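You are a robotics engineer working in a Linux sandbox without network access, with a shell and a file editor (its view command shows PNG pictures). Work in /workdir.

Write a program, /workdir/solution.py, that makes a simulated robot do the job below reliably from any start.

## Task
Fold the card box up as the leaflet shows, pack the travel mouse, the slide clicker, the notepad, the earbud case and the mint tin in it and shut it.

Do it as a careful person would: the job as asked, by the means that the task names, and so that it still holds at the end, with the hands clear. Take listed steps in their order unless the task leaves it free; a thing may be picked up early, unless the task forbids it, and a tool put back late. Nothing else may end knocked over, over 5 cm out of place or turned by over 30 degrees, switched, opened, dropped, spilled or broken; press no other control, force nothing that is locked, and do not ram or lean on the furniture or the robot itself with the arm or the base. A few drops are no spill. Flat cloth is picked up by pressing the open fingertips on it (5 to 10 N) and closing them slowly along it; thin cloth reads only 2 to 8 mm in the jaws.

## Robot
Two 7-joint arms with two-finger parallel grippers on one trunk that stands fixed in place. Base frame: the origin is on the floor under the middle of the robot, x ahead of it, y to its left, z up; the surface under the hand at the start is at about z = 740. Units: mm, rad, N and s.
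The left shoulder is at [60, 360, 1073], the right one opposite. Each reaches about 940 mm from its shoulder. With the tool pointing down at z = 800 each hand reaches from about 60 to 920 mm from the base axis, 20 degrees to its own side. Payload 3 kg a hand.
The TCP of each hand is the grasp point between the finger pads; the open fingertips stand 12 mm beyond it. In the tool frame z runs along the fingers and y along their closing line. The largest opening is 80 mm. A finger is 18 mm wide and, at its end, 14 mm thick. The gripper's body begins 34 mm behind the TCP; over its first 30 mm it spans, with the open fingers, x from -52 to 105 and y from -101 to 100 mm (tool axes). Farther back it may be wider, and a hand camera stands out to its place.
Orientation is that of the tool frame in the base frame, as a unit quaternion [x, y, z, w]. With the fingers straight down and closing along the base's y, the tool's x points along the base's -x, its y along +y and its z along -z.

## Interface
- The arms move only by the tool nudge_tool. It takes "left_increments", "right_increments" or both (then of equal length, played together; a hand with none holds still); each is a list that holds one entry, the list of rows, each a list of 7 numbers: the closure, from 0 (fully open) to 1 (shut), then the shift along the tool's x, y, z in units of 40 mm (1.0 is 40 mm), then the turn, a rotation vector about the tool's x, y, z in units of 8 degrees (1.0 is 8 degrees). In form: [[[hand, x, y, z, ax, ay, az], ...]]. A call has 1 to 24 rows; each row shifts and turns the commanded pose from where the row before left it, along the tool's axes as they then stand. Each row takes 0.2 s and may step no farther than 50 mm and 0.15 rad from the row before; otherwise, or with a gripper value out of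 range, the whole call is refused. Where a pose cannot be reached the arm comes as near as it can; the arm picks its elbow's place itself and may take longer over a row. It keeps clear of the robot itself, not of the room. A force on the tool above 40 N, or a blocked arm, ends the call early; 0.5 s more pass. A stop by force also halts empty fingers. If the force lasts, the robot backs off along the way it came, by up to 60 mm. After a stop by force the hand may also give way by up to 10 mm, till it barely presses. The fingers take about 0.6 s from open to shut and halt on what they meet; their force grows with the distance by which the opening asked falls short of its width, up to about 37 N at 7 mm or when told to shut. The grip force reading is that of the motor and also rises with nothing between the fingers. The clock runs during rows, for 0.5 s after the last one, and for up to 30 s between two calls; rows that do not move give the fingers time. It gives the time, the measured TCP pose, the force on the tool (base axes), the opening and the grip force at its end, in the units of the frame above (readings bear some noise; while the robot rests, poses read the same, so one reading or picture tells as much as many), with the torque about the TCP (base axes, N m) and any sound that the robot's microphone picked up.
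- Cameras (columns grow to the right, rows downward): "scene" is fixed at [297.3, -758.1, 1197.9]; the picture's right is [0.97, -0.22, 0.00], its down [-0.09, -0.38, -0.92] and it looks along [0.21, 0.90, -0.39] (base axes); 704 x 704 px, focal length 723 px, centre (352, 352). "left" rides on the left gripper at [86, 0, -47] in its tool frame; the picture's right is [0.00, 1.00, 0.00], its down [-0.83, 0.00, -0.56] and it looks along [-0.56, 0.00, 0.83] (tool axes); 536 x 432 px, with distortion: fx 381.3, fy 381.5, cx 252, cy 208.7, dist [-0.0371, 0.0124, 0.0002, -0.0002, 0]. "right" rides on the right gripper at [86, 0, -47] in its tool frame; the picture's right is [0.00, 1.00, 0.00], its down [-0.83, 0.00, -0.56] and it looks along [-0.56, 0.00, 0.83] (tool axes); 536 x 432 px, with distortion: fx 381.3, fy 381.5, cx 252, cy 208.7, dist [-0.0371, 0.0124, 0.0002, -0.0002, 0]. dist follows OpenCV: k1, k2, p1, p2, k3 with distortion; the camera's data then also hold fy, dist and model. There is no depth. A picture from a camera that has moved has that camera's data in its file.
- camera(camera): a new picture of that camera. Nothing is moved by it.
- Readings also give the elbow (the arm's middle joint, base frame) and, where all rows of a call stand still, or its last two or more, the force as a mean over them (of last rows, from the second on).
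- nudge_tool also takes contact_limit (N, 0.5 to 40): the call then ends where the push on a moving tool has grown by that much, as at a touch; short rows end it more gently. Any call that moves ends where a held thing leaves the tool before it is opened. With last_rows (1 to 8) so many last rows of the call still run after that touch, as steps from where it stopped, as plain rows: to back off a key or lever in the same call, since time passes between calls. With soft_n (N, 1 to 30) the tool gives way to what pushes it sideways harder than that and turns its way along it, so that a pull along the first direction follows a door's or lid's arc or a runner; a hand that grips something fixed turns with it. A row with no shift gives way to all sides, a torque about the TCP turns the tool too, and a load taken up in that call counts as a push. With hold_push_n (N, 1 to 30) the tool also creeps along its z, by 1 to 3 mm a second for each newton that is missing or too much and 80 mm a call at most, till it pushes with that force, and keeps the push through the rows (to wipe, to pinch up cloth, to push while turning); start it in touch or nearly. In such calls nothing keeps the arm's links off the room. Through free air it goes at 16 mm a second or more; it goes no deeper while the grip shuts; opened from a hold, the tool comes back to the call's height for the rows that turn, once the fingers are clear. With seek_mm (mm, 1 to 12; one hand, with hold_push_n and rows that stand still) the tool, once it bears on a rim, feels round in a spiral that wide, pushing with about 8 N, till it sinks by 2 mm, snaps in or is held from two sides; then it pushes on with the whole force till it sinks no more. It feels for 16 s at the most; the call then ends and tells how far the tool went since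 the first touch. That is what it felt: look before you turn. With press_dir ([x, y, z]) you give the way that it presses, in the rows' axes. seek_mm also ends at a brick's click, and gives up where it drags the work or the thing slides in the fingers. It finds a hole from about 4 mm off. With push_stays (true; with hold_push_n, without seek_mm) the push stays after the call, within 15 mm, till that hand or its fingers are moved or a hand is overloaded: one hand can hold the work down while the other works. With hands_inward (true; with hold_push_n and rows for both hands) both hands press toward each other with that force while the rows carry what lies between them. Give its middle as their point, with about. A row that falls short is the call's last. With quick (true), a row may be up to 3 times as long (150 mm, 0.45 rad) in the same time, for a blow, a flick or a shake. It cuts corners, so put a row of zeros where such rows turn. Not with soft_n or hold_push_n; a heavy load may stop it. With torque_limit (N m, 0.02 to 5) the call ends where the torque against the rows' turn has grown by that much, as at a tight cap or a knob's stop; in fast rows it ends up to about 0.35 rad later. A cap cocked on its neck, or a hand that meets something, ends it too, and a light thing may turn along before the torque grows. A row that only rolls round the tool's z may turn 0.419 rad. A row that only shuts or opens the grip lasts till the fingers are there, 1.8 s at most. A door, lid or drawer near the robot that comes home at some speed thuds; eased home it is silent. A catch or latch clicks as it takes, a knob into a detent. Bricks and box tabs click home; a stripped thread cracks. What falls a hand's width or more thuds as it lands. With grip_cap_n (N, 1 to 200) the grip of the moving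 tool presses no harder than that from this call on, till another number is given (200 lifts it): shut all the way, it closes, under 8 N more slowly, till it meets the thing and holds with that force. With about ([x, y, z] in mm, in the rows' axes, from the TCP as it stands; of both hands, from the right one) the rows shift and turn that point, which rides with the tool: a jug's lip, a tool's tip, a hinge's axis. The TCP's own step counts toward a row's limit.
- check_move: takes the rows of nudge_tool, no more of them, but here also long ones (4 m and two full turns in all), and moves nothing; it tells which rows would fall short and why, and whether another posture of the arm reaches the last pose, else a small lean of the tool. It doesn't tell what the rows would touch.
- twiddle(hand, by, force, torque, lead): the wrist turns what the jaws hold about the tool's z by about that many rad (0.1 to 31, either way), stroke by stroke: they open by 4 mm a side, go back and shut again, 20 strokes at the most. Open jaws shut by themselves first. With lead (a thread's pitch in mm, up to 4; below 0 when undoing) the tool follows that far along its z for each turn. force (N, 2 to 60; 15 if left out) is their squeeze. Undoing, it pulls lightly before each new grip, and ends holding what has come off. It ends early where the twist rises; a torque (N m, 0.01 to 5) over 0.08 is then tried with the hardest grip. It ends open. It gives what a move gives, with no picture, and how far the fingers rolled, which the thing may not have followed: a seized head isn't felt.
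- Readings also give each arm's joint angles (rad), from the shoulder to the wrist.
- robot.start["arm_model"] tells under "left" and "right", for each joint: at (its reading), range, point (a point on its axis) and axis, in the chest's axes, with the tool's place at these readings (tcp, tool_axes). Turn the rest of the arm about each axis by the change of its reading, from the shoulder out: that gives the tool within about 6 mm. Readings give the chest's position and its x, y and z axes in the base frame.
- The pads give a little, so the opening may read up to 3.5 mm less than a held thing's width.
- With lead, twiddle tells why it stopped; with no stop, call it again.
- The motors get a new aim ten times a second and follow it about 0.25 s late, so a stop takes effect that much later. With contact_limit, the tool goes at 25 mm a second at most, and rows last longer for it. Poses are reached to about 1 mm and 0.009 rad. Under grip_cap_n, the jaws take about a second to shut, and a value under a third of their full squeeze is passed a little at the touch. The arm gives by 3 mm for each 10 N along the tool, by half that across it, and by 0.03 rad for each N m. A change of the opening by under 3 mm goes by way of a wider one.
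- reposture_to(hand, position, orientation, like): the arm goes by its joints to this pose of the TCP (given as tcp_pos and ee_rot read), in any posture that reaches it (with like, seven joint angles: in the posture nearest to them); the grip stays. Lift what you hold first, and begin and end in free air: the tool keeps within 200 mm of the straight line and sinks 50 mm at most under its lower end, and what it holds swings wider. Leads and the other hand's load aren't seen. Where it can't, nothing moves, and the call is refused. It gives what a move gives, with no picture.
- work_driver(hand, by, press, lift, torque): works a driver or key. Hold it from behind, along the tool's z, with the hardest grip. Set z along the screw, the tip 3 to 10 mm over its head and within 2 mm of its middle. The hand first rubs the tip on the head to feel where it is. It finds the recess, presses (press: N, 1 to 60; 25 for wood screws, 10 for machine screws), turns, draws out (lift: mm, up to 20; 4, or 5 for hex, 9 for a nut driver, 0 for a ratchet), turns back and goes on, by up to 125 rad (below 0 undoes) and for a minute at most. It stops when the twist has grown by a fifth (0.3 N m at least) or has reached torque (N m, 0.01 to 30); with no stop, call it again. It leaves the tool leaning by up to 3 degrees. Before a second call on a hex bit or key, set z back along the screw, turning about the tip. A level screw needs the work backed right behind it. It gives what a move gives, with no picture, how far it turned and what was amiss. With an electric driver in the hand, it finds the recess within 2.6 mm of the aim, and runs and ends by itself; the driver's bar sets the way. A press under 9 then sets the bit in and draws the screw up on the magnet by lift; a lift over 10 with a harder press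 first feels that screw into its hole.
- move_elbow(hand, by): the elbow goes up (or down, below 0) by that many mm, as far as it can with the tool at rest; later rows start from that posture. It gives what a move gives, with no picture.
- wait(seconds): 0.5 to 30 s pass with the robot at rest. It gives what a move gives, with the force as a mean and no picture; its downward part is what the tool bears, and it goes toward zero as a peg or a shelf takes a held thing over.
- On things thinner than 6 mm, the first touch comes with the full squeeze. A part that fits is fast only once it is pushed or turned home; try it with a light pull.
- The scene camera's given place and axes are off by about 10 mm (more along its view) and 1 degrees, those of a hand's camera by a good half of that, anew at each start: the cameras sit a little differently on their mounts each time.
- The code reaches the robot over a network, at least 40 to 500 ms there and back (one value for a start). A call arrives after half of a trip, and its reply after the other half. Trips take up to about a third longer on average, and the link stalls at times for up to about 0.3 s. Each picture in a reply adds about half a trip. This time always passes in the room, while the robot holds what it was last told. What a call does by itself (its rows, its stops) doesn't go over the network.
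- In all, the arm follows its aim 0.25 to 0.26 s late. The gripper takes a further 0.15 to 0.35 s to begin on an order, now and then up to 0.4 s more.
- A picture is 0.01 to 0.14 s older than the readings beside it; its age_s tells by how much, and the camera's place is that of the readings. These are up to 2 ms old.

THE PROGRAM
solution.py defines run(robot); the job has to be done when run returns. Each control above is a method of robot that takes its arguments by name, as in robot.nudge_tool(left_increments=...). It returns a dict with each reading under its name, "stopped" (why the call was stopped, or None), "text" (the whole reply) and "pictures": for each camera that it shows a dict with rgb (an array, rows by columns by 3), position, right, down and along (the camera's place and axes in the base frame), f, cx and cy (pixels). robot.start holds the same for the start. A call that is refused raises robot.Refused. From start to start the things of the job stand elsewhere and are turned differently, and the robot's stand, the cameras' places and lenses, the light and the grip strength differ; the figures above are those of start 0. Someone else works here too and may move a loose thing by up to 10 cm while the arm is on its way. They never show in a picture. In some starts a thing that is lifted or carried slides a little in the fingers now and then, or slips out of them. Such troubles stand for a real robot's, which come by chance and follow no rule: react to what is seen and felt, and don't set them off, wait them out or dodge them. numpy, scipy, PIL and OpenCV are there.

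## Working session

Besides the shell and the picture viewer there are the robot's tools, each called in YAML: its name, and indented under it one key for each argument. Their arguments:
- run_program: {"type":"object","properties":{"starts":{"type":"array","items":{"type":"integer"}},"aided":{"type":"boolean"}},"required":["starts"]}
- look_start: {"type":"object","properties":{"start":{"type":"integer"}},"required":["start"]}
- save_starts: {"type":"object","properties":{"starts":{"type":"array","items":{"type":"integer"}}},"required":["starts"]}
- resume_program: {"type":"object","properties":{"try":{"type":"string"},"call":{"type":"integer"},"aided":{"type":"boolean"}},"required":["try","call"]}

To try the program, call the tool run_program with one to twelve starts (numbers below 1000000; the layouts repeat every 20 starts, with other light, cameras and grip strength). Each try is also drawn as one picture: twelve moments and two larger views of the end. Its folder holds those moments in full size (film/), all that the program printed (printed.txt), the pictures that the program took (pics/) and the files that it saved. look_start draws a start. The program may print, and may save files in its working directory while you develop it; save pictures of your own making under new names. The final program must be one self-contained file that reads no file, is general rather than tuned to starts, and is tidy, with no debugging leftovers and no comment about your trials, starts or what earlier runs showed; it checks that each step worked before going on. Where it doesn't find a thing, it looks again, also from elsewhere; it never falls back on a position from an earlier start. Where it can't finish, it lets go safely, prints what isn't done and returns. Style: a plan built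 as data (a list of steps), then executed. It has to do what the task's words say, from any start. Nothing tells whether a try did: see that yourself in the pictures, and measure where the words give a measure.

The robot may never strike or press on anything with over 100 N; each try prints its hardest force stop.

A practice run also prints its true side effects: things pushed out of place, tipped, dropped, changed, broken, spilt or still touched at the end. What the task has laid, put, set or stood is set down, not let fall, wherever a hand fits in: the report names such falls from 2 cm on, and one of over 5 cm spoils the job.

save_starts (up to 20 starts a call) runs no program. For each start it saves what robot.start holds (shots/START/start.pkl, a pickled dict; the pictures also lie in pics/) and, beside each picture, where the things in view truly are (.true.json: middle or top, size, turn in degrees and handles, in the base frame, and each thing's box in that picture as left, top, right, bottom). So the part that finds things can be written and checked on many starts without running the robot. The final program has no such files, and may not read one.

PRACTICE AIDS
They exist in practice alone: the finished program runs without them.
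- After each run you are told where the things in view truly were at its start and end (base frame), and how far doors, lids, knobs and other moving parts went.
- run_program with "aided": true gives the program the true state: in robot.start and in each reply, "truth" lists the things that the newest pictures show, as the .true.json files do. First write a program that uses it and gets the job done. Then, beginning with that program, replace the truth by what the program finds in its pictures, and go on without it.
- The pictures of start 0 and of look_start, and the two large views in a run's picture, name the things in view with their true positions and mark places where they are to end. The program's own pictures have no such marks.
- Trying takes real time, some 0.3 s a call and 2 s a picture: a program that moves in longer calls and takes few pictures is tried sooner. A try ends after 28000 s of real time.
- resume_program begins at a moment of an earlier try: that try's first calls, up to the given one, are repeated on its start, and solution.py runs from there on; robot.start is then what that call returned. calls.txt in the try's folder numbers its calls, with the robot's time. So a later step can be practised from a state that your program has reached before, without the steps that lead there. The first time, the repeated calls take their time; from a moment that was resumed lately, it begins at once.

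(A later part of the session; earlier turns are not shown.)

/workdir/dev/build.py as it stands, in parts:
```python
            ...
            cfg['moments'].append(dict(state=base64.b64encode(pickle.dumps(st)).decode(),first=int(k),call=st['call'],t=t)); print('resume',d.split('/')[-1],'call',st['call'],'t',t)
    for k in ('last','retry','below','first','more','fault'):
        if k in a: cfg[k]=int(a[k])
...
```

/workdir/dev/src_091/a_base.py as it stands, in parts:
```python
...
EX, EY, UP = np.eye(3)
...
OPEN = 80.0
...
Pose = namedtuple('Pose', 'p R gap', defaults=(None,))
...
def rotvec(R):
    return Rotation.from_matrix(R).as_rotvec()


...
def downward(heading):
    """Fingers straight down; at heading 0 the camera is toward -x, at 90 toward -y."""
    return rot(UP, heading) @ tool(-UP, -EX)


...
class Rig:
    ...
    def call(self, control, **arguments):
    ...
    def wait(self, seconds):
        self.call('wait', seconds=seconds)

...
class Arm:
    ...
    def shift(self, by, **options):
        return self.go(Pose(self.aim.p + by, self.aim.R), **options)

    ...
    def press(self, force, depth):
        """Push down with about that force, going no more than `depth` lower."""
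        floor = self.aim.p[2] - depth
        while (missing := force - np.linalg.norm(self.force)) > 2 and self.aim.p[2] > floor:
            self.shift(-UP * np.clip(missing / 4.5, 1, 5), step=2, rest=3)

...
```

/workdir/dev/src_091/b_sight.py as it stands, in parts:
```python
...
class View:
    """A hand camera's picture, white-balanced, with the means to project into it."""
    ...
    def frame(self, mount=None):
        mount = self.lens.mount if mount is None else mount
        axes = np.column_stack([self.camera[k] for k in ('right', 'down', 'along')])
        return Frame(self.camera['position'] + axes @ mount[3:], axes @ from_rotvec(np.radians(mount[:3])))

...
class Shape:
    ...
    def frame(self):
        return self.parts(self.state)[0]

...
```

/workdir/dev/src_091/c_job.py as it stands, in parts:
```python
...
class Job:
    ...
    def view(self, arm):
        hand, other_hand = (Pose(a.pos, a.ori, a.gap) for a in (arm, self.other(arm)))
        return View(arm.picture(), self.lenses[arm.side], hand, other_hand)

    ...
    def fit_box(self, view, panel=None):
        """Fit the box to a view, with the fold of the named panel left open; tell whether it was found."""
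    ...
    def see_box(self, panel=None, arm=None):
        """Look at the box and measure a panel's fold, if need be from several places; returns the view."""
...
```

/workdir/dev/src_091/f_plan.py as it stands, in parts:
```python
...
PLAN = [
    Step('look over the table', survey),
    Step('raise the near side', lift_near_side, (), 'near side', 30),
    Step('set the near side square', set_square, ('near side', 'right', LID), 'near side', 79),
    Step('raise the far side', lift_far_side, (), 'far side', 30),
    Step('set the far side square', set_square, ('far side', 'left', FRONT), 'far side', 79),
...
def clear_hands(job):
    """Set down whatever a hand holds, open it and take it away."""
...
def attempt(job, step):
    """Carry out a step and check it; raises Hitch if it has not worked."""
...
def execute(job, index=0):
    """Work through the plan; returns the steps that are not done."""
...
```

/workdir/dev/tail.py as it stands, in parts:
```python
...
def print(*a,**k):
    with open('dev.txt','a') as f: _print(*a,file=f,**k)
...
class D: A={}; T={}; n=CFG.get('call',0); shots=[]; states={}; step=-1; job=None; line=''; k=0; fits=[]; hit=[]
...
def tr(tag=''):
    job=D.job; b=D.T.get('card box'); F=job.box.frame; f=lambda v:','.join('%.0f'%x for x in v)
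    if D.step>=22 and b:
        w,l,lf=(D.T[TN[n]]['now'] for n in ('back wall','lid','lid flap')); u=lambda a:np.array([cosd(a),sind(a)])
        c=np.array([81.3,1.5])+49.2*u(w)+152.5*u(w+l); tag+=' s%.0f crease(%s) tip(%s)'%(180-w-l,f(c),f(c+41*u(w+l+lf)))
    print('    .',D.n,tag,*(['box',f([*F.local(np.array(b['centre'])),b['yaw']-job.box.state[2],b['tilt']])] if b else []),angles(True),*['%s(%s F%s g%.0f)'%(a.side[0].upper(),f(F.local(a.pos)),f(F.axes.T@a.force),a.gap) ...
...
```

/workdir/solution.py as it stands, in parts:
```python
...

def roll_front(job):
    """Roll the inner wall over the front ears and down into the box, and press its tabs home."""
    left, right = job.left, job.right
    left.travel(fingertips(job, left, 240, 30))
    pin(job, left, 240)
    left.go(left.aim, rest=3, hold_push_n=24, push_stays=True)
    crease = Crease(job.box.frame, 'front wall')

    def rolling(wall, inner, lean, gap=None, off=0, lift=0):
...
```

run_program:
  starts: [124,128,108,109]
  aided: true

```text
start 124: the program ran to its end; ended at 604 s after 259 calls; force stops 0; side effects: none; picture: runs/092_start124/film.png
truly, at the start (base frame, mm): card box middle [561.0, 140.0, 741.0], turned 10.0 degrees; travel mouse middle [594.0, -280.0, 754.0], turned -89.0 degrees; card box inside top [560.0, 141.0, 743.0], turned 10.0 degrees; slide clicker middle [479.0, -246.0, 749.0], turned -133.0 degrees; notepad middle [767.0, -244.0, 750.0], turned -78.0 degrees; earbud case middle [742.0, -151.0, 751.0], turned 31.0 degrees; mint tin middle [600.0, -126.0, 749.0], turned 99.0 degrees; blue bag roll middle [505.0, -425.0, 822.0], turned -90.0 degrees; black bag roll middle [600.0, -425.0, 822.0], turned -90.0 degrees; card box front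 wall middle [580.0, 35.0, 741.0], turned to -0.0 degrees (shut 90.0, open 0.0); card box left front ear middle [461.0, 12.0, 741.0], turned to -0.0 degrees (shut 90.0, open 0.0); card box left side middle [441.0, 118.0, 741.0], turned to 0.0 degrees (shut 90.0, open 0.0); green bag roll middle [695.0, -425.0, 822.0], turned -90.0 degrees; card box wall top middle [585.0, 8.0, 741.0], turned to -0.0 degrees (shut 90.0, open 0.0); card box inner wall middle [590.0, -19.0, 741.0], turned to 0.0 degrees (shut 90.0, open 0.0); rod middle [600.0, -513.0, 760.0], turned -90.0 degrees
truly, at the end (base frame, mm): card box middle [524.0, 63.0, 742.0], turned 1.0 degrees; travel mouse middle [594.0, -280.0, 754.0], turned -89.0 degrees; card box inside top [524.0, 65.0, 743.0], turned 1.0 degrees; slide clicker middle [479.0, -246.0, 749.0], turned -133.0 degrees; notepad middle [767.0, -244.0, 750.0], turned -78.0 degrees; earbud case middle [742.0, -151.0, 751.0], turned 31.0 degrees; mint tin middle [600.0, -126.0, 749.0], turned 99.0 degrees; card box right back ear middle [593.0, 144.0, 767.0], turned to 85.1 degrees (shut 90.0, open 0.0); blue bag roll middle [505.0, -425.0, 822.0], turned -90.0 degrees; card box wall top middle [525.0, -15.0, 791.0], turned to 82.6 degrees (shut 90.0, open 0.0); card box right side middle [621.0, 64.0, 766.0], turned to 88.9 degrees (shut 90.0, open 0.0); card box left back ear middle [454.0, 143.0, 767.0], turned to 84.9 degrees (shut 90.0, open 0.0); card box back wall middle [523.0, 169.0, 742.0], turned to -0.3 degrees (shut 90.0, open 0.0); card box inner wall middle [525.0, -12.0, 767.0], turned to 96.5 degrees (shut 90.0, open 0.0); card box left side middle [427.0, 62.0, 766.0], turned to 88.9 degrees (shut 90.0, open 0.0);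 card box front wall middle [525.0, -19.0, 766.0], turned to 89.5 degrees (shut 90.0, open 0.0)
truly, parts that move: card box front wall turns from 90 (shut) to 0 (open) degrees: -0 at the start, -1.3 to 90.7 on the way, 89.5 at the end; card box left front ear turns from 90 (shut) to 0 (open) degrees: -0 at the start, -20.2 to 149.7 on the way, 89.6 at the end; card box left side turns from 90 (shut) to 0 (open) degrees: 0 at the start, 0 to 145.2 on the way, 88.9 at the end; card box wall top turns from 90 (shut) to 0 (open) degrees: -0 at the start, -0.1 to 83.8 on the way, 82.6 at the end; card box inner wall turns from 90 (shut) to 0 (open) degrees: 0 at the start, 0 to 124.4 on the way, 96.5 at the end; card box left back ear turns from 90 (shut) to 0 (open) degrees: 0 at the start, -6.6 to 149 on the way, 84.9 at the end; card box back wall turns from 90 (shut) to 0 (open) degrees: -0 at the start, -2.8 to 3.6 on the way, -0.3 at the end; card box right front ear turns from 90 (shut) to 0 (open) degrees: -0 at the start, -24 to 149.6 on the way, 89.6 at the end
 step 11 hitches []

start 128: the program ran to its end; ended at 608 s after 262 calls; force stops 0; side effects: none; picture: runs/092_start128/film.png
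truly, at the start (base frame, mm): card box middle [492.0, 181.0, 741.0], turned -15.0 degrees; travel mouse middle [500.0, -95.0, 754.0], turned 150.0 degrees; card box inside top [493.0, 183.0, 743.0], turned -15.0 degrees; slide clicker middle [500.0, -222.0, 749.0], turned 95.0 degrees; notepad middle [641.0, -249.0, 750.0], turned -172.0 degrees; earbud case middle [691.0, -174.0, 751.0], turned 160.0 degrees; mint tin middle [647.0, -69.0, 749.0], turned 6.0 degrees; green bag roll middle [645.0, -325.0, 822.0], turned -90.0 degrees; black bag roll middle [550.0, -325.0, 822.0], turned -90.0 degrees; blue bag roll middle [455.0, -325.0, 822.0], turned -90.0 degrees; rod middle [550.0, -413.0, 760.0], turned -90.0 degrees; rod middle [550.0, -453.0, 760.0], turned -90.0 degrees; rod rest middle [550.0, -455.0, 751.0], turned 0.0 degrees; box leaflet middle [809.0, 270.0, 873.0], turned -93.0 degrees; rod middle [550.0, -493.0, 760.0], turned -90.0 degrees; card box right side middle [609.0, 151.0, 741.0], turned to 0.0 degrees (shut 90.0, open 0.0)
truly, at the end (base frame, mm): card box middle [475.0, 114.0, 742.0], turned 0.0 degrees; travel mouse middle [500.0, -95.0, 754.0], turned 150.0 degrees; card box inside top [475.0, 116.0, 743.0], turned 0.0 degrees; slide clicker middle [500.0, -222.0, 749.0], turned 95.0 degrees; notepad middle [641.0, -249.0, 750.0], turned -172.0 degrees; earbud case middle [691.0, -174.0, 751.0], turned 160.0 degrees; mint tin middle [647.0, -69.0, 749.0], turned 6.0 degrees; blue bag roll middle [455.0, -325.0, 822.0], turned -90.0 degrees; black bag roll middle [550.0, -325.0, 822.0], turned -90.0 degrees; card box right back ear middle [545.0, 195.0, 767.0], turned to 84.9 degrees (shut 90.0, open 0.0); card box wall top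 middle [475.0, 35.0, 791.0], turned to 84.6 degrees (shut 90.0, open 0.0); card box right side middle [572.0, 114.0, 766.0], turned to 89.0 degrees (shut 90.0, open 0.0); card box left back ear middle [406.0, 195.0, 767.0], turned to 84.2 degrees (shut 90.0, open 0.0); card box back wall middle [476.0, 220.0, 742.0], turned to -0.8 degrees (shut 90.0, open 0.0); card box inner wall middle [475.0, 39.0, 767.0], turned to 94.5 degrees (shut 90.0, open 0.0); card box left side middle [378.0, 114.0, 766.0], turned to 89.0 degrees (shut 90.0, open 0.0)
truly, parts that move: card box right side turns from 90 (shut) to 0 (open) degrees: 0 at the start, 0 to 146.5 on the way, 89 at the end; card box right back ear turns from 90 (shut) to 0 (open) degrees: 0 at the start, -23.8 to 149 on the way, 84.9 at the end; card box back wall turns from 90 (shut) to 0 (open) degrees: -0 at the start, -1 to 4.6 on the way, -0.8 at the end; card box right lid wing turns from 90 (shut) to 0 (open) degrees: 0 at the start, 0 to 1.4 on the way, 1.3 at the end; card box right front ear turns from 90 (shut) to 0 (open) degrees: -0 at the start, -23.5 to 149.3 on the way, 89.6 at the end; card box left back ear turns from 90 (shut) to 0 (open) degrees: 0 at the start, -0.5 to 148 on the way, 84.2 at the end; card box left side turns from 90 (shut) to 0 (open) degrees: 0 at the start, 0 to 141.6 on the way, 89 at the end; card box lid turns from 90 (shut) to 0 (open) degrees: 0 at the start, -0.1 to 2.3 on the way, 0.6 at the end
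 step 11 hitches []

start 108: the program ran to its end; ended at 587 s after 288 calls; force stops 0; side effects: none; picture: runs/092_start108/film.png
truly, at the start (base frame, mm): card box middle [492.0, 181.0, 741.0], turned -15.0 degrees; travel mouse middle [500.0, -95.0, 754.0], turned 150.0 degrees; card box inside top [493.0, 183.0, 743.0], turned -15.0 degrees; slide clicker middle [500.0, -223.0, 749.0], turned 95.0 degrees; notepad middle [641.0, -250.0, 750.0], turned -172.0 degrees; earbud case middle [691.0, -174.0, 751.0], turned 160.0 degrees; mint tin middle [647.0, -69.0, 749.0], turned 6.0 degrees; black bag roll middle [550.0, -325.0, 822.0], turned -90.0 degrees; green bag roll middle [645.0, -325.0, 822.0], turned -90.0 degrees; blue bag roll middle [455.0, -325.0, 822.0], turned -90.0 degrees; box leaflet middle [809.0, 270.0, 873.0], turned -93.0 degrees; rod middle [550.0, -414.0, 760.0], turned -90.0 degrees; card box right back ear middle [636.0, 253.0, 741.0], turned to 0.0 degrees (shut 90.0, open 0.0); rod middle [550.0, -454.0, 760.0], turned -90.0 degrees; card box back wall middle [519.0, 284.0, 741.0], turned to -0.0 degrees (shut 90.0, open 0.0); card box right lid wing middle [653.0, 356.0, 741.0], turned to 0.0 degrees (shut 90.0, open 0.0)
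truly, at the end (base frame, mm): card box middle [475.0, 114.0, 742.0], turned 0.0 degrees; travel mouse middle [500.0, -95.0, 754.0], turned 150.0 degrees; card box inside top [475.0, 116.0, 743.0], turned 0.0 degrees; slide clicker middle [500.0, -223.0, 749.0], turned 95.0 degrees; notepad middle [641.0, -250.0, 750.0], turned -172.0 degrees; earbud case middle [691.0, -174.0, 751.0], turned 160.0 degrees; mint tin middle [647.0, -69.0, 749.0], turned 6.0 degrees; blue bag roll middle [455.0, -325.0, 822.0], turned -90.0 degrees; black bag roll middle [550.0, -325.0, 822.0], turned -90.0 degrees; card box right back ear middle [544.0, 195.0, 767.0], turned to 84.4 degrees (shut 90.0, open 0.0); card box wall top middle [475.0, 35.0, 791.0], turned to 85.9 degrees (shut 90.0, open 0.0); card box left back ear middle [405.0, 195.0, 767.0], turned to 83.5 degrees (shut 90.0, open 0.0); card box right side middle [572.0, 114.0, 766.0], turned to 89.1 degrees (shut 90.0, open 0.0); card box back wall middle [474.0, 220.0, 742.0], turned to -0.4 degrees (shut 90.0, open 0.0); card box left side middle [378.0, 113.0, 766.0], turned to 89.1 degrees (shut 90.0, open 0.0); card box inner wall middle [475.0, 39.0, 767.0], turned to 93.3 degrees (shut 90.0, open 0.0)
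truly, parts that move: card box right back ear turns from 90 (shut) to 0 (open) degrees: 0 at the start, -25.8 to 149.2 on the way, 84.4 at the end; card box back wall turns from 90 (shut) to 0 (open) degrees: -0 at the start, -1.7 to 4.1 on the way, -0.4 at the end; card box right lid wing turns from 90 (shut) to 0 (open) degrees: 0 at the start, 0 to 1.4 on the way, 1.3 at the end; card box right side turns from 90 (shut) to 0 (open) degrees: 0 at the start, 0 to 147.2 on the way, 89.1 at the end; card box lid turns from 90 (shut) to 0 (open) degrees: 0 at the start, -0.1 to 1.3 on the way, 0.3 at the end; card box right front ear turns from 90 (shut) to 0 (open) degrees: -0 at the start, -25.5 to 147.2 on the way, 89.6 at the end; card box left back ear turns from 90 (shut) to 0 (open) degrees: 0 at the start, -8.3 to 147.4 on the way, 83.5 at the end; card box left side turns from 90 (shut) to 0 (open) degrees: 0 at the start, 0 to 146.2 on the way, 89.1 at the end
 step 11 hitches [1]

start 109: the program ran to its end; ended at 739 s after 349 calls; force stops 7, the hardest at 42 N; side effects: none; picture: runs/092_start109/film.png
truly, at the start (base frame, mm): card box middle [511.0, 232.0, 741.0], turned 30.0 degrees; travel mouse middle [440.0, -66.0, 754.0], turned 73.0 degrees; card box inside top [510.0, 234.0, 743.0], turned 30.0 degrees; slide clicker middle [630.0, -68.0, 749.0], turned 24.0 degrees; notepad middle [509.0, -196.0, 750.0], turned -55.0 degrees; earbud case middle [711.0, -244.0, 751.0], turned -139.0 degrees; mint tin middle [602.0, -227.0, 749.0], turned -158.0 degrees; green bag roll middle [645.0, -325.0, 822.0], turned -90.0 degrees; black bag roll middle [550.0, -325.0, 822.0], turned -90.0 degrees; blue bag roll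 middle [455.0, -325.0, 822.0], turned -90.0 degrees; card box left side middle [406.0, 172.0, 741.0], turned to 0.0 degrees (shut 90.0, open 0.0); card box back wall middle [458.0, 325.0, 741.0], turned to -0.0 degrees (shut 90.0, open 0.0); card box front wall middle [564.0, 140.0, 741.0], turned to -0.0 degrees (shut 90.0, open 0.0); card box left back ear middle [353.0, 264.0, 741.0], turned to 0.0 degrees (shut 90.0, open 0.0); card box wall top middle [578.0, 116.0, 741.0], turned to -0.0 degrees (shut 90.0, open 0.0); card box right side middle [616.0, 293.0, 741.0], turned to 0.0 degrees (shut 90.0, open 0.0)
truly, at the end (base frame, mm): card box middle [471.0, 139.0, 742.0], turned 0.0 degrees; travel mouse middle [440.0, -66.0, 754.0], turned 73.0 degrees; card box inside top [471.0, 140.0, 743.0], turned 0.0 degrees; slide clicker middle [630.0, -68.0, 749.0], turned 24.0 degrees; notepad middle [509.0, -196.0, 750.0], turned -55.0 degrees; earbud case middle [711.0, -244.0, 751.0], turned -139.0 degrees; mint tin middle [602.0, -227.0, 749.0], turned -158.0 degrees; blue bag roll middle [455.0, -325.0, 822.0], turned -90.0 degrees; black bag roll middle [550.0, -325.0, 822.0], turned -90.0 degrees; card box right back ear middle [541.0, 220.0, 766.0], turned to 83.9 degrees (shut 90.0, open 0.0); card box wall top middle [471.0, 60.0, 791.0], turned to 82.8 degrees (shut 90.0, open 0.0); card box right side middle [568.0, 138.0, 766.0], turned to 88.9 degrees (shut 90.0, open 0.0); card box left back ear middle [402.0, 220.0, 766.0], turned to 83.7 degrees (shut 90.0, open 0.0); card box back wall middle [472.0, 245.0, 742.0], turned to -0.0 degrees (shut 90.0, open 0.0); card box inner wall middle [471.0, 64.0, 767.0], turned to 96.3 degrees (shut 90.0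, open 0.0); card box left side middle [374.0, 139.0, 766.0], turned to 88.9 degrees (shut 90.0, open 0.0)
truly, parts that move: card box left side turns from 90 (shut) to 0 (open) degrees: 0 at the start, 0 to 147.7 on the way, 88.9 at the end; card box back wall turns from 90 (shut) to 0 (open) degrees: -0 at the start, -1.4 to 4.1 on the way, -0 at the end; card box front wall turns from 90 (shut) to 0 (open) degrees: -0 at the start, -1.1 to 91.1 on the way, 89.5 at the end; card box left back ear turns from 90 (shut) to 0 (open) degrees: 0 at the start, -10.6 to 148 on the way, 83.7 at the end; card box wall top turns from 90 (shut) to 0 (open) degrees: -0 at the start, -0.1 to 83.9 on the way, 82.8 at the end; card box right side turns from 90 (shut) to 0 (open) degrees: 0 at the start, 0 to 146.7 on the way, 88.9 at the end; card box left front ear turns from 90 (shut) to 0 (open) degrees: -0 at the start, -27.2 to 149.5 on the way, 89.6 at the end; card box inner wall turns from 90 (shut) to 0 (open) degrees: 0 at the start, 0 to 124.9 on the way, 96.3 at the end
 step 11 hitches [1]
```

```bash
cd /workdir && cp dev/final_091.py solution.py; for s in 128 109; do echo == $s; sed -n '/^10 roll/,$p' runs/092_start$s/dev.txt | sed -e 's/ L([^)]*)//' -e 's/box [-0-9,]* //' -e 's/roll_front/rf/' -e 's/^ *//' | cut -c1-110 | head -42; done
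```

```text
== 128
10 roll the inner wall in call 224 t=524 box [475 113   0]
. 225 rf:1262 
. 226 pin:979 
. 227 pin:980 
. 228 pin:981 
. 229 pin:981 
. 230 pin:981 
. 231 rf:1264 
. 233 rf:1277  R(2,-174,86 F-0,1,0 g62)
. 234 rf:1279 FW90 wt21 iw54 nfe91 ffe90 R(2,-87,63 F-0,-0,2 g62)
. 235 rf:1282 wt26 iw60 nfe93 ffe94 R(1,-73,61 F0,-3,3 g43)
. 236 rf:1282 wt30 iw78 ffe90 R(2,-71,51 F0,1,4 g42)
. 237 rf:1282 iw96 nfe89 R(2,-71,46 F1,3,5 g36)
. 238 rf:1282 iw109 R(2,-71,42 F-1,5,7 g28)
. 239 rf:1282 wt37 iw116 R(2,-72,40 F-1,7,9 g21)
. 240 rf:1283 wt54 iw124 R(2,-78,35 F1,6,4 g9)
. 241 rf:1289 wt58 iw121 l2 R(2,-78,35 F2,7,4 g9)
. 242 rf:1293 wt60 R(2,-78,34 F-3,3,13 g9)
. 243 rf:1293 iw119 R(3,-78,31 F-2,0,16 g9)
. 244 rf:1293  R(3,-78,27 F0,2,15 g9)
. 245 rf:1293  R(3,-78,22 F0,3,13 g9)
. 246 rf:1293 wt62 R(3,-78,20 F-6,-0,26 g9)
. 247 rf:1293 wt64 iw116 R(3,-78,20 F-5,-2,28 g9)
. 248 rf:1293 wt66 iw113 R(3,-78,20 F-4,-2,29 g9)
. 249 rf:1293 wt69 iw111 R(3,-78,20 F-4,-2,31 g9)
. 250 rf:1293 wt74 iw107 R(3,-78,19 F-4,-3,32 g9)
. 251 rf:1293 wt80 iw101 R(4,-78,19 F-5,-3,35 g9)
! 252 wait:144  heard: click, click
. 254 rf:1297 wt86 iw95 R(5,-78,18 F3,4,14 g9)
. 255 rf:1298  R(4,-78,18 F-1,-1,-0 g36)
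. 256 rf:1299  R(1,-81,81 F0,0,-1 g36)
. 257 rf:1300  R(1,-81,80 F0,-0,0 g36)
see#24  0.98 0.78 0.81 0.72 0.87 0.98 moved [1 0 0] FW=90 (89) | ns89 fs89
end t=608 real 566 table 740.1 FW89 wt85 iw94 ns89 nfe90 nbe84 fs89 ffe90 fbe85
== 109
10 roll the inner wall in call 310 t=656 box [470 138  -1]
. 311 rf:1262 
. 312 pin:979 
. 313 pin:980 
. 314 pin:981 
. 315 pin:981 
. 316 rf:1264 
. 318 rf:1277  R(-1,-173,87 F1,-0,-1 g62)
. 319 rf:1279 FW91 wt20 iw55 nfe91 ffe91 R(-0,-84,63 F-1,-1,2 g62)
. 320 rf:1282 wt24 iw64 R(0,-70,61 F1,-2,3 g43)
. 321 rf:1282 FW88 iw87 nfe89 ffe89 R(-1,-69,51 F-0,-1,2 g41)
! 322 rf:1282 row 4 (right hand): the held thing left the tool; the commanded 
. 322 rf:1282 iw106 R(0,-71,44 F-0,-3,1 g32)
. 323 rf:1282  R(0,-69,43 F1,1,2 g35)
! 324 rf:1282 row 4 (right hand): the held thing left the tool; the commanded 
. 324 rf:1282 FW90 wt31 iw116 R(0,-72,40 F-1,-3,1 g23)
. 325 rf:1282 wt24 iw120 R(-0,-71,39 F-0,-2,4 g27)
. 326 rf:1282 wt32 iw125 R(-0,-72,36 F0,1,5 g20)
. 327 rf:1283 wt54 R(0,-78,34 F1,0,4 g8)
. 328 rf:1289 wt57 iw121 R(0,-78,34 F0,1,4 g9)
. 329 rf:1293 wt59 R(0,-78,33 F-2,-3,15 g9)
. 330 rf:1293  R(1,-78,29 F-2,-3,14 g9)
. 331 rf:1293 iw119 R(1,-78,25 F-1,-3,15 g9)
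. 332 rf:1293  R(1,-78,21 F-1,-3,16 g9)
. 333 rf:1293 wt61 R(1,-78,20 F-5,-6,24 g9)
. 334 rf:1293 wt63 iw116 R(2,-78,20 F-4,-7,27 g9)
. 335 rf:1293 wt65 R(2,-78,20 F-5,-8,30 g9)
. 336 rf:1293 wt69 iw111 R(2,-78,20 F-7,-10,35 g9)
! 338 rf:1293  heard: click, click
. 338 rf:1293 wt80 iw100 R(2,-78,18 F-4,-8,33 g9)
. 341 rf:1297 wt84 iw97 R(3,-78,18 F1,-3,14 g9)
. 342 rf:1298  R(3,-78,19 F-1,-1,2 g36)
. 343 rf:1299  R(-1,-79,82 F-1,0,-1 g36)
. 344 rf:1300  R(1,-78,82 F0,-0,-0 g36)
see#31  0.99 0.82 0.83 0.88 0.66 0.99 moved [1 1 0] FW=91 (90) | ns89 fs89
end t=739 real 666 table 740.1 FW90 wt83 iw96 ns89 nfe90 nbe84 fs89 ffe90 fbe84
```

```bash
cd /workdir && cat > dev/x.py <<'EOF'

def extra(job):
    for a in (job.left,job.right): a.aim=Pose(a.pos,a.ori,OPEN)
    v=View(job.rig.robot.start['pictures']['left'],job.lenses['left'],*(Pose(a.pos,a.ori,a.gap) for a in (job.left,job.right)))
    job.fit_box(v,'front wall'); print(job.box.state[:4]); execute(job,10)
EOF
python3 - <<'EOF'
s=open('/workdir/dev/build.py').read()
if "'ts'" not in s:
    s=s.replace("    for k in ('last'","    if 'ts' in a:\n        for m,t in zip(cfg['moments'],a['ts'].split(',')): m['t']=float(t)\n    for k in ('last'")
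    open('/workdir/dev/build.py','w').write(s)
EOF
python3 dev/build.py from=092_start128:10,092_start124:10 ts=513,574 last=10 trace=10 retry=0 extra=dev/x.py
```

```text
resume 092_start128 call 224 t 524.0
resume 092_start124 call 221 t 514.0
```

resume_program:
  try: "091_start128"
  call: 219
  aided: true

```text
start 128: the program ran to its end; ended at 602 s after 39 calls; force stops 0; side effects: none; picture: runs/093_start128/film.png
truly, at the start (base frame, mm): card box middle [492.0, 181.0, 741.0], turned -15.0 degrees; travel mouse middle [500.0, -95.0, 754.0], turned 150.0 degrees; card box inside top [493.0, 183.0, 743.0], turned -15.0 degrees; slide clicker middle [500.0, -222.0, 749.0], turned 95.0 degrees; notepad middle [641.0, -249.0, 750.0], turned -172.0 degrees; earbud case middle [691.0, -174.0, 751.0], turned 160.0 degrees; mint tin middle [647.0, -69.0, 749.0], turned 6.0 degrees; green bag roll middle [645.0, -325.0, 822.0], turned -90.0 degrees; black bag roll middle [550.0, -325.0, 822.0], turned -90.0 degrees; blue bag roll middle [455.0, -325.0, 822.0], turned -90.0 degrees; rod middle [550.0, -413.0, 760.0], turned -90.0 degrees; rod middle [550.0, -453.0, 760.0], turned -90.0 degrees; rod rest middle [550.0, -455.0, 751.0], turned 0.0 degrees; box leaflet middle [809.0, 270.0, 873.0], turned -93.0 degrees; rod middle [550.0, -493.0, 760.0], turned -90.0 degrees; card box right side middle [609.0, 151.0, 741.0], turned to 0.0 degrees (shut 90.0, open 0.0)
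truly, at the end (base frame, mm): card box middle [468.0, 113.0, 742.0], turned 0.0 degrees; travel mouse middle [435.0, -131.0, 754.0], turned 147.0 degrees; card box inside top [468.0, 114.0, 743.0], turned 0.0 degrees; slide clicker middle [500.0, -222.0, 749.0], turned 95.0 degrees; notepad middle [641.0, -249.0, 750.0], turned -172.0 degrees; earbud case middle [691.0, -174.0, 751.0], turned 160.0 degrees; mint tin middle [647.0, -69.0, 749.0], turned 6.0 degrees; blue bag roll middle [455.0, -325.0, 822.0], turned -90.0 degrees; black bag roll middle [550.0, -325.0, 822.0], turned -90.0 degrees; card box right back ear middle [537.0, 193.0, 767.0], turned to 84.5 degrees (shut 90.0, open 0.0); card box wall top middle [468.0, 34.0, 791.0], turned to 86.6 degrees (shut 90.0, open 0.0); card box right side middle [565.0, 113.0, 766.0], turned to 89.1 degrees (shut 90.0, open 0.0); card box left back ear middle [398.0, 193.0, 767.0], turned to 84.7 degrees (shut 90.0, open 0.0); card box back wall middle [468.0, 219.0, 742.0], turned to -0.4 degrees (shut 90.0, open 0.0); card box inner wall middle [468.0, 38.0, 767.0], turned to 92.6 degrees (shut 90.0, open 0.0); card box left side middle [371.0, 113.0, 766.0], turned to 89.1 degrees (shut 90.0, open 0.0)
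truly, parts that move: card box right side turns from 90 (shut) to 0 (open) degrees: 0 at the start, 0 to 146.4 on the way, 89.1 at the end; card box right back ear turns from 90 (shut) to 0 (open) degrees: 0 at the start, -23.6 to 148.1 on the way, 84.5 at the end; card box back wall turns from 90 (shut) to 0 (open) degrees: -0 at the start, -1 to 4.1 on the way, -0.4 at the end; card box right lid wing turns from 90 (shut) to 0 (open) degrees: 0 at the start, 0 to 1.4 on the way, 1.3 at the end; card box right front ear turns from 90 (shut) to 0 (open) degrees: -0 at the start, -23.3 to 149.9 on the way, 89.6 at the end; card box left back ear turns from 90 (shut) to 0 (open) degrees: 0 at the start, -8 to 148.4 on the way, 84.7 at the end; card box left side turns from 90 (shut) to 0 (open) degrees: 0 at the start, 0 to 145.9 on the way, 89.1 at the end; card box lid turns from 90 (shut) to 0 (open) degrees: 0 at the start, 0 to 1 on the way, 0.3 at the end
 step 11 hitches []
```

resume_program:
  try: "091_start124"
  call: 247
  aided: true

```text
start 124: the program ran to its end; ended at 660 s after 38 calls; force stops 0; side effects: none; picture: runs/094_start124/film.png
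truly, at the start (base frame, mm): card box middle [561.0, 140.0, 741.0], turned 10.0 degrees; travel mouse middle [594.0, -280.0, 754.0], turned -89.0 degrees; card box inside top [560.0, 141.0, 743.0], turned 10.0 degrees; slide clicker middle [479.0, -246.0, 749.0], turned -133.0 degrees; notepad middle [767.0, -244.0, 750.0], turned -78.0 degrees; earbud case middle [742.0, -151.0, 751.0], turned 31.0 degrees; mint tin middle [600.0, -126.0, 749.0], turned 99.0 degrees; blue bag roll middle [505.0, -425.0, 822.0], turned -90.0 degrees; black bag roll middle [600.0, -425.0, 822.0], turned -90.0 degrees; card box front wall middle [580.0, 35.0, 741.0], turned to -0.0 degrees (shut 90.0, open 0.0); card box left front ear middle [461.0, 12.0, 741.0], turned to -0.0 degrees (shut 90.0, open 0.0); card box left side middle [441.0, 118.0, 741.0], turned to 0.0 degrees (shut 90.0, open 0.0); green bag roll middle [695.0, -425.0, 822.0], turned -90.0 degrees; card box wall top middle [585.0, 8.0, 741.0], turned to -0.0 degrees (shut 90.0, open 0.0); card box inner wall middle [590.0, -19.0, 741.0], turned to 0.0 degrees (shut 90.0, open 0.0); rod middle [600.0, -513.0, 760.0], turned -90.0 degrees
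truly, at the end (base frame, mm): card box middle [520.0, 62.0, 742.0], turned 1.0 degrees; travel mouse middle [594.0, -280.0, 754.0], turned -89.0 degrees; card box inside top [520.0, 64.0, 743.0], turned 1.0 degrees; slide clicker middle [479.0, -246.0, 749.0], turned -133.0 degrees; notepad middle [767.0, -244.0, 750.0], turned -78.0 degrees; earbud case middle [742.0, -151.0, 751.0], turned 31.0 degrees; mint tin middle [600.0, -126.0, 749.0], turned 99.0 degrees; card box right back ear middle [589.0, 144.0, 767.0], turned to 84.4 degrees (shut 90.0, open 0.0); blue bag roll middle [505.0, -425.0, 822.0], turned -90.0 degrees; card box wall top middle [521.0, -16.0, 791.0], turned to 83.1 degrees (shut 90.0, open 0.0); card box right side middle [617.0, 63.0, 766.0], turned to 88.9 degrees (shut 90.0, open 0.0); card box left back ear middle [450.0, 142.0, 767.0], turned to 84.3 degrees (shut 90.0, open 0.0); card box back wall middle [519.0, 169.0, 742.0], turned to -0.3 degrees (shut 90.0, open 0.0); card box inner wall middle [521.0, -12.0, 767.0], turned to 96.0 degrees (shut 90.0, open 0.0); card box left side middle [423.0, 61.0, 766.0], turned to 88.9 degrees (shut 90.0, open 0.0); card box right front ear middle [589.0, -15.0, 767.0], turned to 89.6 degrees (shut 90.0, open 0.0)
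truly, parts that move: card box front wall turns from 90 (shut) to 0 (open) degrees: -0 at the start, -1.1 to 91.9 on the way, 89.5 at the end; card box left front ear turns from 90 (shut) to 0 (open) degrees: -0 at the start, -16.1 to 149.5 on the way, 89.6 at the end; card box left side turns from 90 (shut) to 0 (open) degrees: 0 at the start, 0 to 143.5 on the way, 88.9 at the end; card box wall top turns from 90 (shut) to 0 (open) degrees: -0 at the start, -0.1 to 84.2 on the way, 83.1 at the end; card box inner wall turns from 90 (shut) to 0 (open) degrees: 0 at the start, -0.1 to 122.8 on the way, 96 at the end; card box left back ear turns from 90 (shut) to 0 (open) degrees: 0 at the start, -3.4 to 148.2 on the way, 84.3 at the end; card box back wall turns from 90 (shut) to 0 (open) degrees: -0 at the start, -1.4 to 4.4 on the way, -0.3 at the end; card box right front ear turns from 90 (shut) to 0 (open) degrees: -0 at the start, -22 to 149.4 on the way, 89.6 at the end
 step 11 hitches []
```

```bash
cd /workdir; cat > dev/rf.sh <<'EOF'
#!/bin/bash
for r in "$@"; do echo == $r; sed -e 's/ L([^)]*)//' -e 's/box [-0-9,]* //' -e 's/roll_front/rf/' -e 's/^ *//' /workdir/runs/$r/dev.txt | grep -v "pin:9" | cut -c1-130 | head -${N:-50}; done
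EOF
chmod +x dev/rf.sh; dev/rf.sh $(ls runs | tail -2)
```

```text
== 093_start128
see#-1  0.97 0.82 0.65 0.97 0.72 0.74 moved [-7 -2  0] FW=52 (48) | FW48 wt12 iw34 ns84 nfe86 nbe85 fs85 ffe86 fbe85
[468.1 111.7  -0.  740.1]
10 roll the inner wall in call 224 t=513 box [468 112   0]
. 225 rf:1262 
. 231 rf:1264 
. 233 rf:1277  R(3,-173,87 F0,0,0 g62)
. 234 rf:1279 FW90 wt20 iw52 nfe91 ffe90 R(3,-84,65 F1,-1,2 g62)
. 235 rf:1282 wt24 iw62 R(2,-69,62 F-0,-2,2 g43)
. 236 rf:1282 FW88 wt28 iw80 R(1,-69,52 F0,-0,3 g41)
. 237 rf:1282 wt25 iw103 R(1,-70,44 F1,-2,3 g34)
! 238 rf:1282 row 4 (right hand): the held thing left the tool; the commanded 
. 238 rf:1282 wt29 iw114 R(1,-72,42 F1,-0,0 g24)
. 239 rf:1282 FW90 wt25 iw120 R(0,-71,38 F1,2,5 g27)
. 240 rf:1282 wt32 iw124 R(0,-72,36 F2,5,2 g20)
. 241 rf:1283 wt50 R(-0,-77,33 F2,0,5 g11)
. 243 rf:1289 wt58 iw121 R(0,-78,32 F2,3,0 g9)
. 244 rf:1293  R(0,-78,32 F-2,-2,13 g9)
. 245 rf:1293 wt60 iw119 R(1,-78,28 F-3,-2,15 g9)
. 246 rf:1293  R(2,-78,24 F-3,-2,15 g9)
. 247 rf:1293  R(2,-78,21 F2,1,16 g9)
. 248 rf:1293  R(2,-78,20 F-1,-5,26 g9)
. 249 rf:1293 wt65 iw115 R(2,-78,20 F-2,-6,27 g9)
. 250 rf:1293 wt70 iw110 R(2,-78,20 F-4,-7,32 g9)
! 251 wait:144  heard: click, click
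. 252 rf:1293 wt83 iw97 R(3,-78,18 F-2,-7,32 g9)
. 253 rf:1293  R(3,-78,18 F-2,-6,36 g9)
. 255 rf:1297 wt88 iw92 R(3,-77,18 F4,0,14 g9)
. 256 rf:1298  R(3,-78,18 F-0,-0,0 g36)
. 257 rf:1299  R(2,-78,79 F-1,-0,-0 g36)
. 258 rf:1300  R(3,-78,79 F-1,-1,-0 g36)
see#0  0.98 0.78 0.81 0.72 0.87 0.98 moved [0 0 0] FW=90 (89) | ns89 fs89
end t=601 real 100 table 740.1 FW89 wt87 iw93 ns89 nfe90 nbe85 fs89 ffe90 fbe84
== 094_start124
see#-1  0.93 0.79 0.61 0.93 0.70 0.69 moved [-3 -1  0] FW=53 (49) | FW49 wt8 iw34 ns82 nfe86 nbe84 fs84 ffe86 fbe84
[519.7  62.4   0.9 740.1]
10 roll the inner wall in call 221 t=574 box [520  62   1]
. 222 rf:1262 
. 227 rf:1264 
. 229 rf:1277  R(1,-174,86 F-0,1,0 g62)
. 230 rf:1279 FW91 wt17 iw62 nfe92 ffe92 R(2,-85,61 F1,-2,3 g62)
. 231 rf:1282 wt19 iw72 R(1,-70,59 F-1,-1,3 g43)
. 232 rf:1282 FW89 wt21 iw90 nfe90 ffe89 R(1,-69,50 F-0,1,3 g42)
! 233 rf:1282 row 4 (right hand): the held thing left the tool; the commanded 
. 233 rf:1282 iw105 R(1,-70,45 F1,-0,2 g35)
. 234 rf:1282 iw108 R(1,-70,43 F1,2,5 g35)
. 235 rf:1282 wt24 iw114 R(1,-70,41 F-1,2,10 g29)
. 236 rf:1282 wt36 iw118 R(1,-73,38 F-1,0,10 g21)
. 237 rf:1283 FW91 wt56 iw123 R(1,-78,33 F-0,0,6 g9)
. 238 rf:1289 wt59 iw120 R(1,-78,33 F-0,-0,6 g9)
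. 239 rf:1293  R(1,-78,32 F-3,-3,15 g9)
. 240 rf:1293 wt60 R(1,-79,28 F-0,-2,13 g9)
. 241 rf:1293  R(2,-78,22 F0,-1,13 g9)
. 242 rf:1293 iw119 R(2,-78,21 F-3,-2,19 g9)
. 243 rf:1293 wt62 R(2,-78,20 F-3,-5,26 g9)
. 244 rf:1293 wt64 iw115 R(2,-78,20 F-4,-6,28 g9)
. 245 rf:1293 wt68 iw112 R(2,-79,20 F-6,-4,32 g9)
. 246 rf:1293 wt74 iw106 R(2,-79,19 F-5,-7,34 g9)
! 247 wait:144  heard: click, click
. 248 rf:1293 wt81 iw100 R(3,-79,18 F-6,-8,31 g9)
. 249 rf:1293  R(3,-79,18 F-6,-8,33 g9)
. 251 rf:1297 wt84 iw96 R(3,-78,18 F3,-3,15 g9)
. 252 rf:1298  R(3,-79,18 F0,-1,1 g36)
. 253 rf:1299  R(1,-80,79 F1,0,0 g36)
. 254 rf:1300  R(2,-80,78 F-0,1,-0 g36)
see#0  0.98 0.82 0.82 0.98 0.65 0.98 moved [ 0 -1  0] FW=92 (90) | ns89 fs89
end t=659 real 99 table 740.1 FW90 wt83 iw96 ns89 nfe90 nbe84 fs89 ffe90 fbe84
```

```bash
cd /workdir && cat > dev/x.py <<'EOF'

def extra(job):
    left,right=job.left,job.right; D.step=10; D.A={}
    b=D.T['card box']; print(job.rig.robot.start['text'][:300].replace('\n',' | '))
    for a in (left,right): a.aim=Pose(a.pos,a.ori,a.gap)
    job.box.state[:3]=*b['centre'][:2],b['yaw']; tr('start')
    print('lean',np.degrees(rotvec((job.box.frame.axes@downward(0)).T@right.ori)))
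    if job.rig.last['t']<600:
        job.rig.wait(0.5); tr('wait')
        job.view(right); job.view(left); job.rig.call('camera',camera='scene')
        right.aim=right.aim._replace(gap=right.gap)
        clear_hands(job); job.see_box('front wall'); job.hitches=1; attempt(job,PLAN[10])
    else:
        right.aim=Pose(right.pos-UP*right.force[2]*0.3-right.force*(0.15,0.15,0),right.ori,0)
        job.rig.wait(6); tr('wait'); job.view(right)
        for _ in range(4):
            right.shift(right.force*(0.15,0.15,0),step=2,rest=3,grip_cap_n=10); right.press(37,10); job.rig.wait(4); tr('wait')
EOF
python3 dev/build.py from=092_start128:10,092_start124:10 ts=540,640 last=10 trace=10 retry=0 extra=dev/x.py
```

```text
resume 092_start128 call 224 t 524.0
resume 092_start124 call 221 t 514.0
```

resume_program:
  try: "091_start128"
  call: 233
  aided: true

```text
start 128: the program ran to its end; ended at 585 s after 23 calls; force stops 2, the hardest at 46 N; side effects: desk box inner is still touched; desk box lid is still touched; picture: runs/095_start128/film.png
truly, at the start (base frame, mm): card box middle [492.0, 181.0, 741.0], turned -15.0 degrees; travel mouse middle [500.0, -95.0, 754.0], turned 150.0 degrees; card box inside top [493.0, 183.0, 743.0], turned -15.0 degrees; slide clicker middle [500.0, -222.0, 749.0], turned 95.0 degrees; notepad middle [641.0, -249.0, 750.0], turned -172.0 degrees; earbud case middle [691.0, -174.0, 751.0], turned 160.0 degrees; mint tin middle [647.0, -69.0, 749.0], turned 6.0 degrees; green bag roll middle [645.0, -325.0, 822.0], turned -90.0 degrees; black bag roll middle [550.0, -325.0, 822.0], turned -90.0 degrees; blue bag roll middle [455.0, -325.0, 822.0], turned -90.0 degrees; rod middle [550.0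, -413.0, 760.0], turned -90.0 degrees; rod middle [550.0, -453.0, 760.0], turned -90.0 degrees; rod rest middle [550.0, -455.0, 751.0], turned 0.0 degrees; box leaflet middle [809.0, 270.0, 873.0], turned -93.0 degrees; rod middle [550.0, -493.0, 760.0], turned -90.0 degrees; card box right side middle [609.0, 151.0, 741.0], turned to 0.0 degrees (shut 90.0, open 0.0)
truly, at the end (base frame, mm): card box middle [468.0, 128.0, 742.0], turned 0.0 degrees; travel mouse middle [435.0, -131.0, 754.0], turned 147.0 degrees; card box inside top [468.0, 130.0, 743.0], turned 0.0 degrees; slide clicker middle [500.0, -222.0, 749.0], turned 95.0 degrees; mint tin middle [647.0, -69.0, 749.0], turned 6.0 degrees; card box inner wall middle [468.0, 43.0, 800.0], turned to 80.3 degrees (shut 90.0, open 0.0); card box lid middle [469.0, 336.0, 741.0], turned to 0.0 degrees (shut 90.0, open 0.0); card box wall top middle [468.0, 21.0, 787.0], turned to 16.5 degrees (shut 90.0, open 0.0); card box front wall middle [468.0, 34.0, 763.0], turned to 59.9 degrees (shut 90.0, open 0.0); card box lid flap middle [469.0, 432.0, 742.0], turned to 0.6 degrees (shut 90.0, open 0.0); card box left front ear middle [398.0, 48.0, 768.0], turned to 85.8 degrees (shut 90.0, open 0.0); card box right front ear middle [537.0, 48.0, 768.0], turned to 86.3 degrees (shut 90.0, open 0.0); card box right lid wing middle [579.0, 338.0, 742.0], turned to 1.3 degrees (shut 90.0, open 0.0); card box left lid wing middle [358.0, 339.0, 742.0], turned to 0.5 degrees (shut 90.0, open 0.0); card box back wall middle [468.0, 235.0, 742.0], turned to -0.0 degrees (shut 90.0, open 0.0); card box left side middle [369.0, 129.0, 766.0], turned to 85.3 degrees (shut 90.0, open 0.0)
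truly, parts that move: card box right side turns from 90 (shut) to 0 (open) degrees: 0 at the start, 0 to 86.6 on the way, 86 at the end; card box right back ear turns from 90 (shut) to 0 (open) degrees: 84.6 at the start, 84.4 to 84.6 on the way, 84.4 at the end; card box left back ear turns from 90 (shut) to 0 (open) degrees: 84.7 at the start, 84.6 to 84.7 on the way, 84.6 at the end; card box inner wall turns from 90 (shut) to 0 (open) degrees: 33.6 at the start, 33.6 to 124.1 on the way, 80.3 at the end; card box back wall turns from 90 (shut) to 0 (open) degrees: -0 at the start, -0.4 to -0 on the way, -0 at the end; card box right front ear turns from 90 (shut) to 0 (open) degrees: 86.2 at the start, 86.2 to 91.3 on the way, 86.3 at the end; card box left side turns from 90 (shut) to 0 (open) degrees: 84.5 at the start, 84.5 to 86.6 on the way, 85.3 at the end; card box lid turns from 90 (shut) to 0 (open) degrees: 0 at the start, 0 to 0.4 on the way, 0 at the end
 step 10 hitches [10]
```

```bash
cd /workdir; N=40 dev/rf.sh $(ls runs | tail -1); ls runs/$(ls runs | tail -1)/pics | grep png | tail -8; cp solution.py dev/probe.py; cp dev/final_091.py solution.py
```

```text
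== 095_start128
t: 542.0 | left_tcp_pos: [468.7, 352.2, 755.1] | left_ee_rot: [0.707, 0.707, -0.001, 0.0] | left_ft_force: [0.1, -0.4, 0.8] | left
. 224 start FW90 wt30 iw118 ns82 nfe90 nbe84 fs85 ffe90 fbe85 R(1,-73,41 F0,1,0 g22)
lean [-3.7  0.5 -0.2]
. 225 wait iw122 R(2,-73,41 F0,-0,-0 g20)
. 230 clear_hands:1868 FW52 wt14 iw72 ns86 nfe86 R(1,-76,91 F0,-0,0 g20)
. 231 clear_hands:1868  R(1,-76,91 F0,-0,0 g20)
see#2  0.76 0.90 0.76 0.91 0.95 0.69 moved [0 7 0] FW=53 (52) | ffe86
10 roll the inner wall in call 237 t=563 box [468 120   0]
. 238 rf:1262 
. 243 rf:1264 
. 245 rf:1277  R(-1,-174,77 F-0,0,-0 g62)
. 246 rf:1279 FW76 wt21 iw80 nfe88 R(-1,-76,77 F-5,-7,25 g44)
! 247 rf:1282 row 3 (right hand): the force on the tool passed its limit at 46
. 247 rf:1282 FW60 wt16 nfe86 R(-0,-71,78 F1,-1,2 g43)
HITCH 247 [('rf', 1282), ('go', 221), ('play', 178)]
. 247   R(-0,-71,78 F1,-1,2 g43)
stopped in row 3 (right hand): the force on the tool passed its limit at 46 N (the readings are from after the stop); the commande
end t=585 real 40 table 740.1 FW60 wt16 iw79 ns85 nfe86 nbe85 fs86 ffe86 fbe84
283_right.png
284_left.png
285_scene.png
294_left.png
```

```bash
cd /workdir && cp dev/probe.py solution.py
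```

```text
(no output)
```

resume_program:
  try: "091_start124"
  call: 281
  aided: true

```text
start 124: the program ran to its end; ended at 676 s after 13 calls; force stops 0; side effects: desk box front is still touched; desk box inner is still touched; desk box lid is still touched; desk box roll is still touched; picture: runs/096_start124/film.png
truly, at the start (base frame, mm): card box middle [561.0, 140.0, 741.0], turned 10.0 degrees; travel mouse middle [594.0, -280.0, 754.0], turned -89.0 degrees; card box inside top [560.0, 141.0, 743.0], turned 10.0 degrees; slide clicker middle [479.0, -246.0, 749.0], turned -133.0 degrees; notepad middle [767.0, -244.0, 750.0], turned -78.0 degrees; earbud case middle [742.0, -151.0, 751.0], turned 31.0 degrees; mint tin middle [600.0, -126.0, 749.0], turned 99.0 degrees; blue bag roll middle [505.0, -425.0, 822.0], turned -90.0 degrees; black bag roll middle [600.0, -425.0, 822.0], turned -90.0 degrees; card box front wall middle [580.0, 35.0, 741.0], turned to -0.0 degrees (shut 90.0, open 0.0); card box left front ear middle [461.0, 12.0, 741.0], turned to -0.0 degrees (shut 90.0, open 0.0); card box left side middle [441.0, 118.0, 741.0], turned to 0.0 degrees (shut 90.0, open 0.0); green bag roll middle [695.0, -425.0, 822.0], turned -90.0 degrees; card box wall top middle [585.0, 8.0, 741.0], turned to -0.0 degrees (shut 90.0, open 0.0); card box inner wall middle [590.0, -19.0, 741.0], turned to 0.0 degrees (shut 90.0, open 0.0); rod middle [600.0, -513.0, 760.0], turned -90.0 degrees
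truly, at the end (base frame, mm): card box middle [521.0, 63.0, 742.0], turned 1.0 degrees; card box inside top [521.0, 64.0, 743.0], turned 1.0 degrees; slide clicker middle [479.0, -246.0, 749.0], turned -133.0 degrees; earbud case middle [742.0, -151.0, 751.0], turned 31.0 degrees; mint tin middle [600.0, -126.0, 749.0], turned 99.0 degrees; card box front wall middle [522.0, -19.0, 766.0], turned to 90.0 degrees (shut 90.0, open 0.0); card box inner wall middle [522.0, -13.0, 769.0], turned to 111.0 degrees (shut 90.0, open 0.0); card box wall top middle [522.0, -16.0, 792.0], turned to 69.1 degrees (shut 90.0, open 0.0); card box lid middle [519.0, 270.0, 741.0], turned to 0.7 degrees (shut 90.0, open 0.0); card box right front ear middle [590.0, -15.0, 767.0], turned to 89.6 degrees (shut 90.0, open 0.0); card box lid flap middle [518.0, 366.0, 741.0], turned to 0.2 degrees (shut 90.0, open 0.0); card box left front ear middle [454.0, -17.0, 767.0], turned to 89.6 degrees (shut 90.0, open 0.0); card box left lid wing middle [408.0, 272.0, 742.0], turned to 0.5 degrees (shut 90.0, open 0.0); card box right lid wing middle [630.0, 274.0, 742.0], turned to 1.0 degrees (shut 90.0, open 0.0); card box right side middle [618.0, 63.0, 766.0], turned to 88.3 degrees (shut 90.0, open 0.0); card box left side middle [424.0, 61.0, 766.0], turned to 88.3 degrees (shut 90.0, open 0.0)
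truly, parts that move: card box front wall turns from 90 (shut) to 0 (open) degrees: -0 at the start, -0 to 90.7 on the way, 90 at the end; card box left front ear turns from 90 (shut) to 0 (open) degrees: -0 at the start, -0 to 91.9 on the way, 89.6 at the end; card box left side turns from 90 (shut) to 0 (open) degrees: 0 at the start, 0 to 88.3 on the way, 88.3 at the end; card box wall top turns from 90 (shut) to 0 (open) degrees: -0 at the start, -0 to 69.1 on the way, 69.1 at the end; card box inner wall turns from 90 (shut) to 0 (open) degrees: 0 at the start, 0 to 124.1 on the way, 111 at the end; card box right back ear turns from 90 (shut) to 0 (open) degrees: 84.4 at the start, 84.4 to 84.4 on the way, 84.4 at the end; card box right side turns from 90 (shut) to 0 (open) degrees: 84.3 at the start, 84.3 to 88.3 on the way, 88.3 at the end; card box left back ear turns from 90 (shut) to 0 (open) degrees: 84.3 at the start, 84.3 to 84.3 on the way, 84.3 at the end
 step 10 hitches []
```

```bash
cd /workdir; N=40 dev/rf.sh $(ls runs | tail -1); cp dev/final_091.py solution.py
```

```text
== 096_start124
t: 636.9 | left_tcp_pos: [517.6, 302.1, 755.1] | left_ee_rot: [0.7, 0.714, 0.001, -0.001] | left_ft_force: [-4.3, 2.1, 23.4] | lef
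. 221 start FW90 wt62 iw118 ns84 nfe90 nbe85 fs85 ffe90 fbe85 R(3,-78,21 F-5,-9,33 g9)
lean [-0.2 -1.   0.5]
. 222 wait  R(3,-78,21 F-3,-8,33 g9)
. 224 extra:2048  R(3,-78,21 F-1,-5,33 g9)
. 225 extra:2048  R(3,-78,21 F-2,-6,34 g9)
. 226 extra:2048 wt63 iw116 R(3,-78,20 F-4,-6,37 g9)
. 227 wait  R(3,-78,20 F-3,-6,37 g9)
. 228 extra:2048 wt65 iw115 R(3,-78,20 F-2,-6,37 g9)
. 229 wait  R(4,-78,20 F-2,-6,36 g9)
. 230 extra:2048  R(4,-78,20 F2,-1,35 g9)
. 231 wait wt67 iw113 R(4,-78,20 F1,-3,35 g9)
. 232 extra:2048  R(4,-78,20 F0,-1,33 g9)
. 233 extra:2048  R(4,-78,20 F-2,-1,35 g9)
. 234 wait wt69 iw111 R(4,-78,20 F-1,-2,36 g9)
end t=675 real 52 table 740.1 FW90 wt69 iw111 ns84 nfe90 nbe85 fs85 ffe90 fbe85
```

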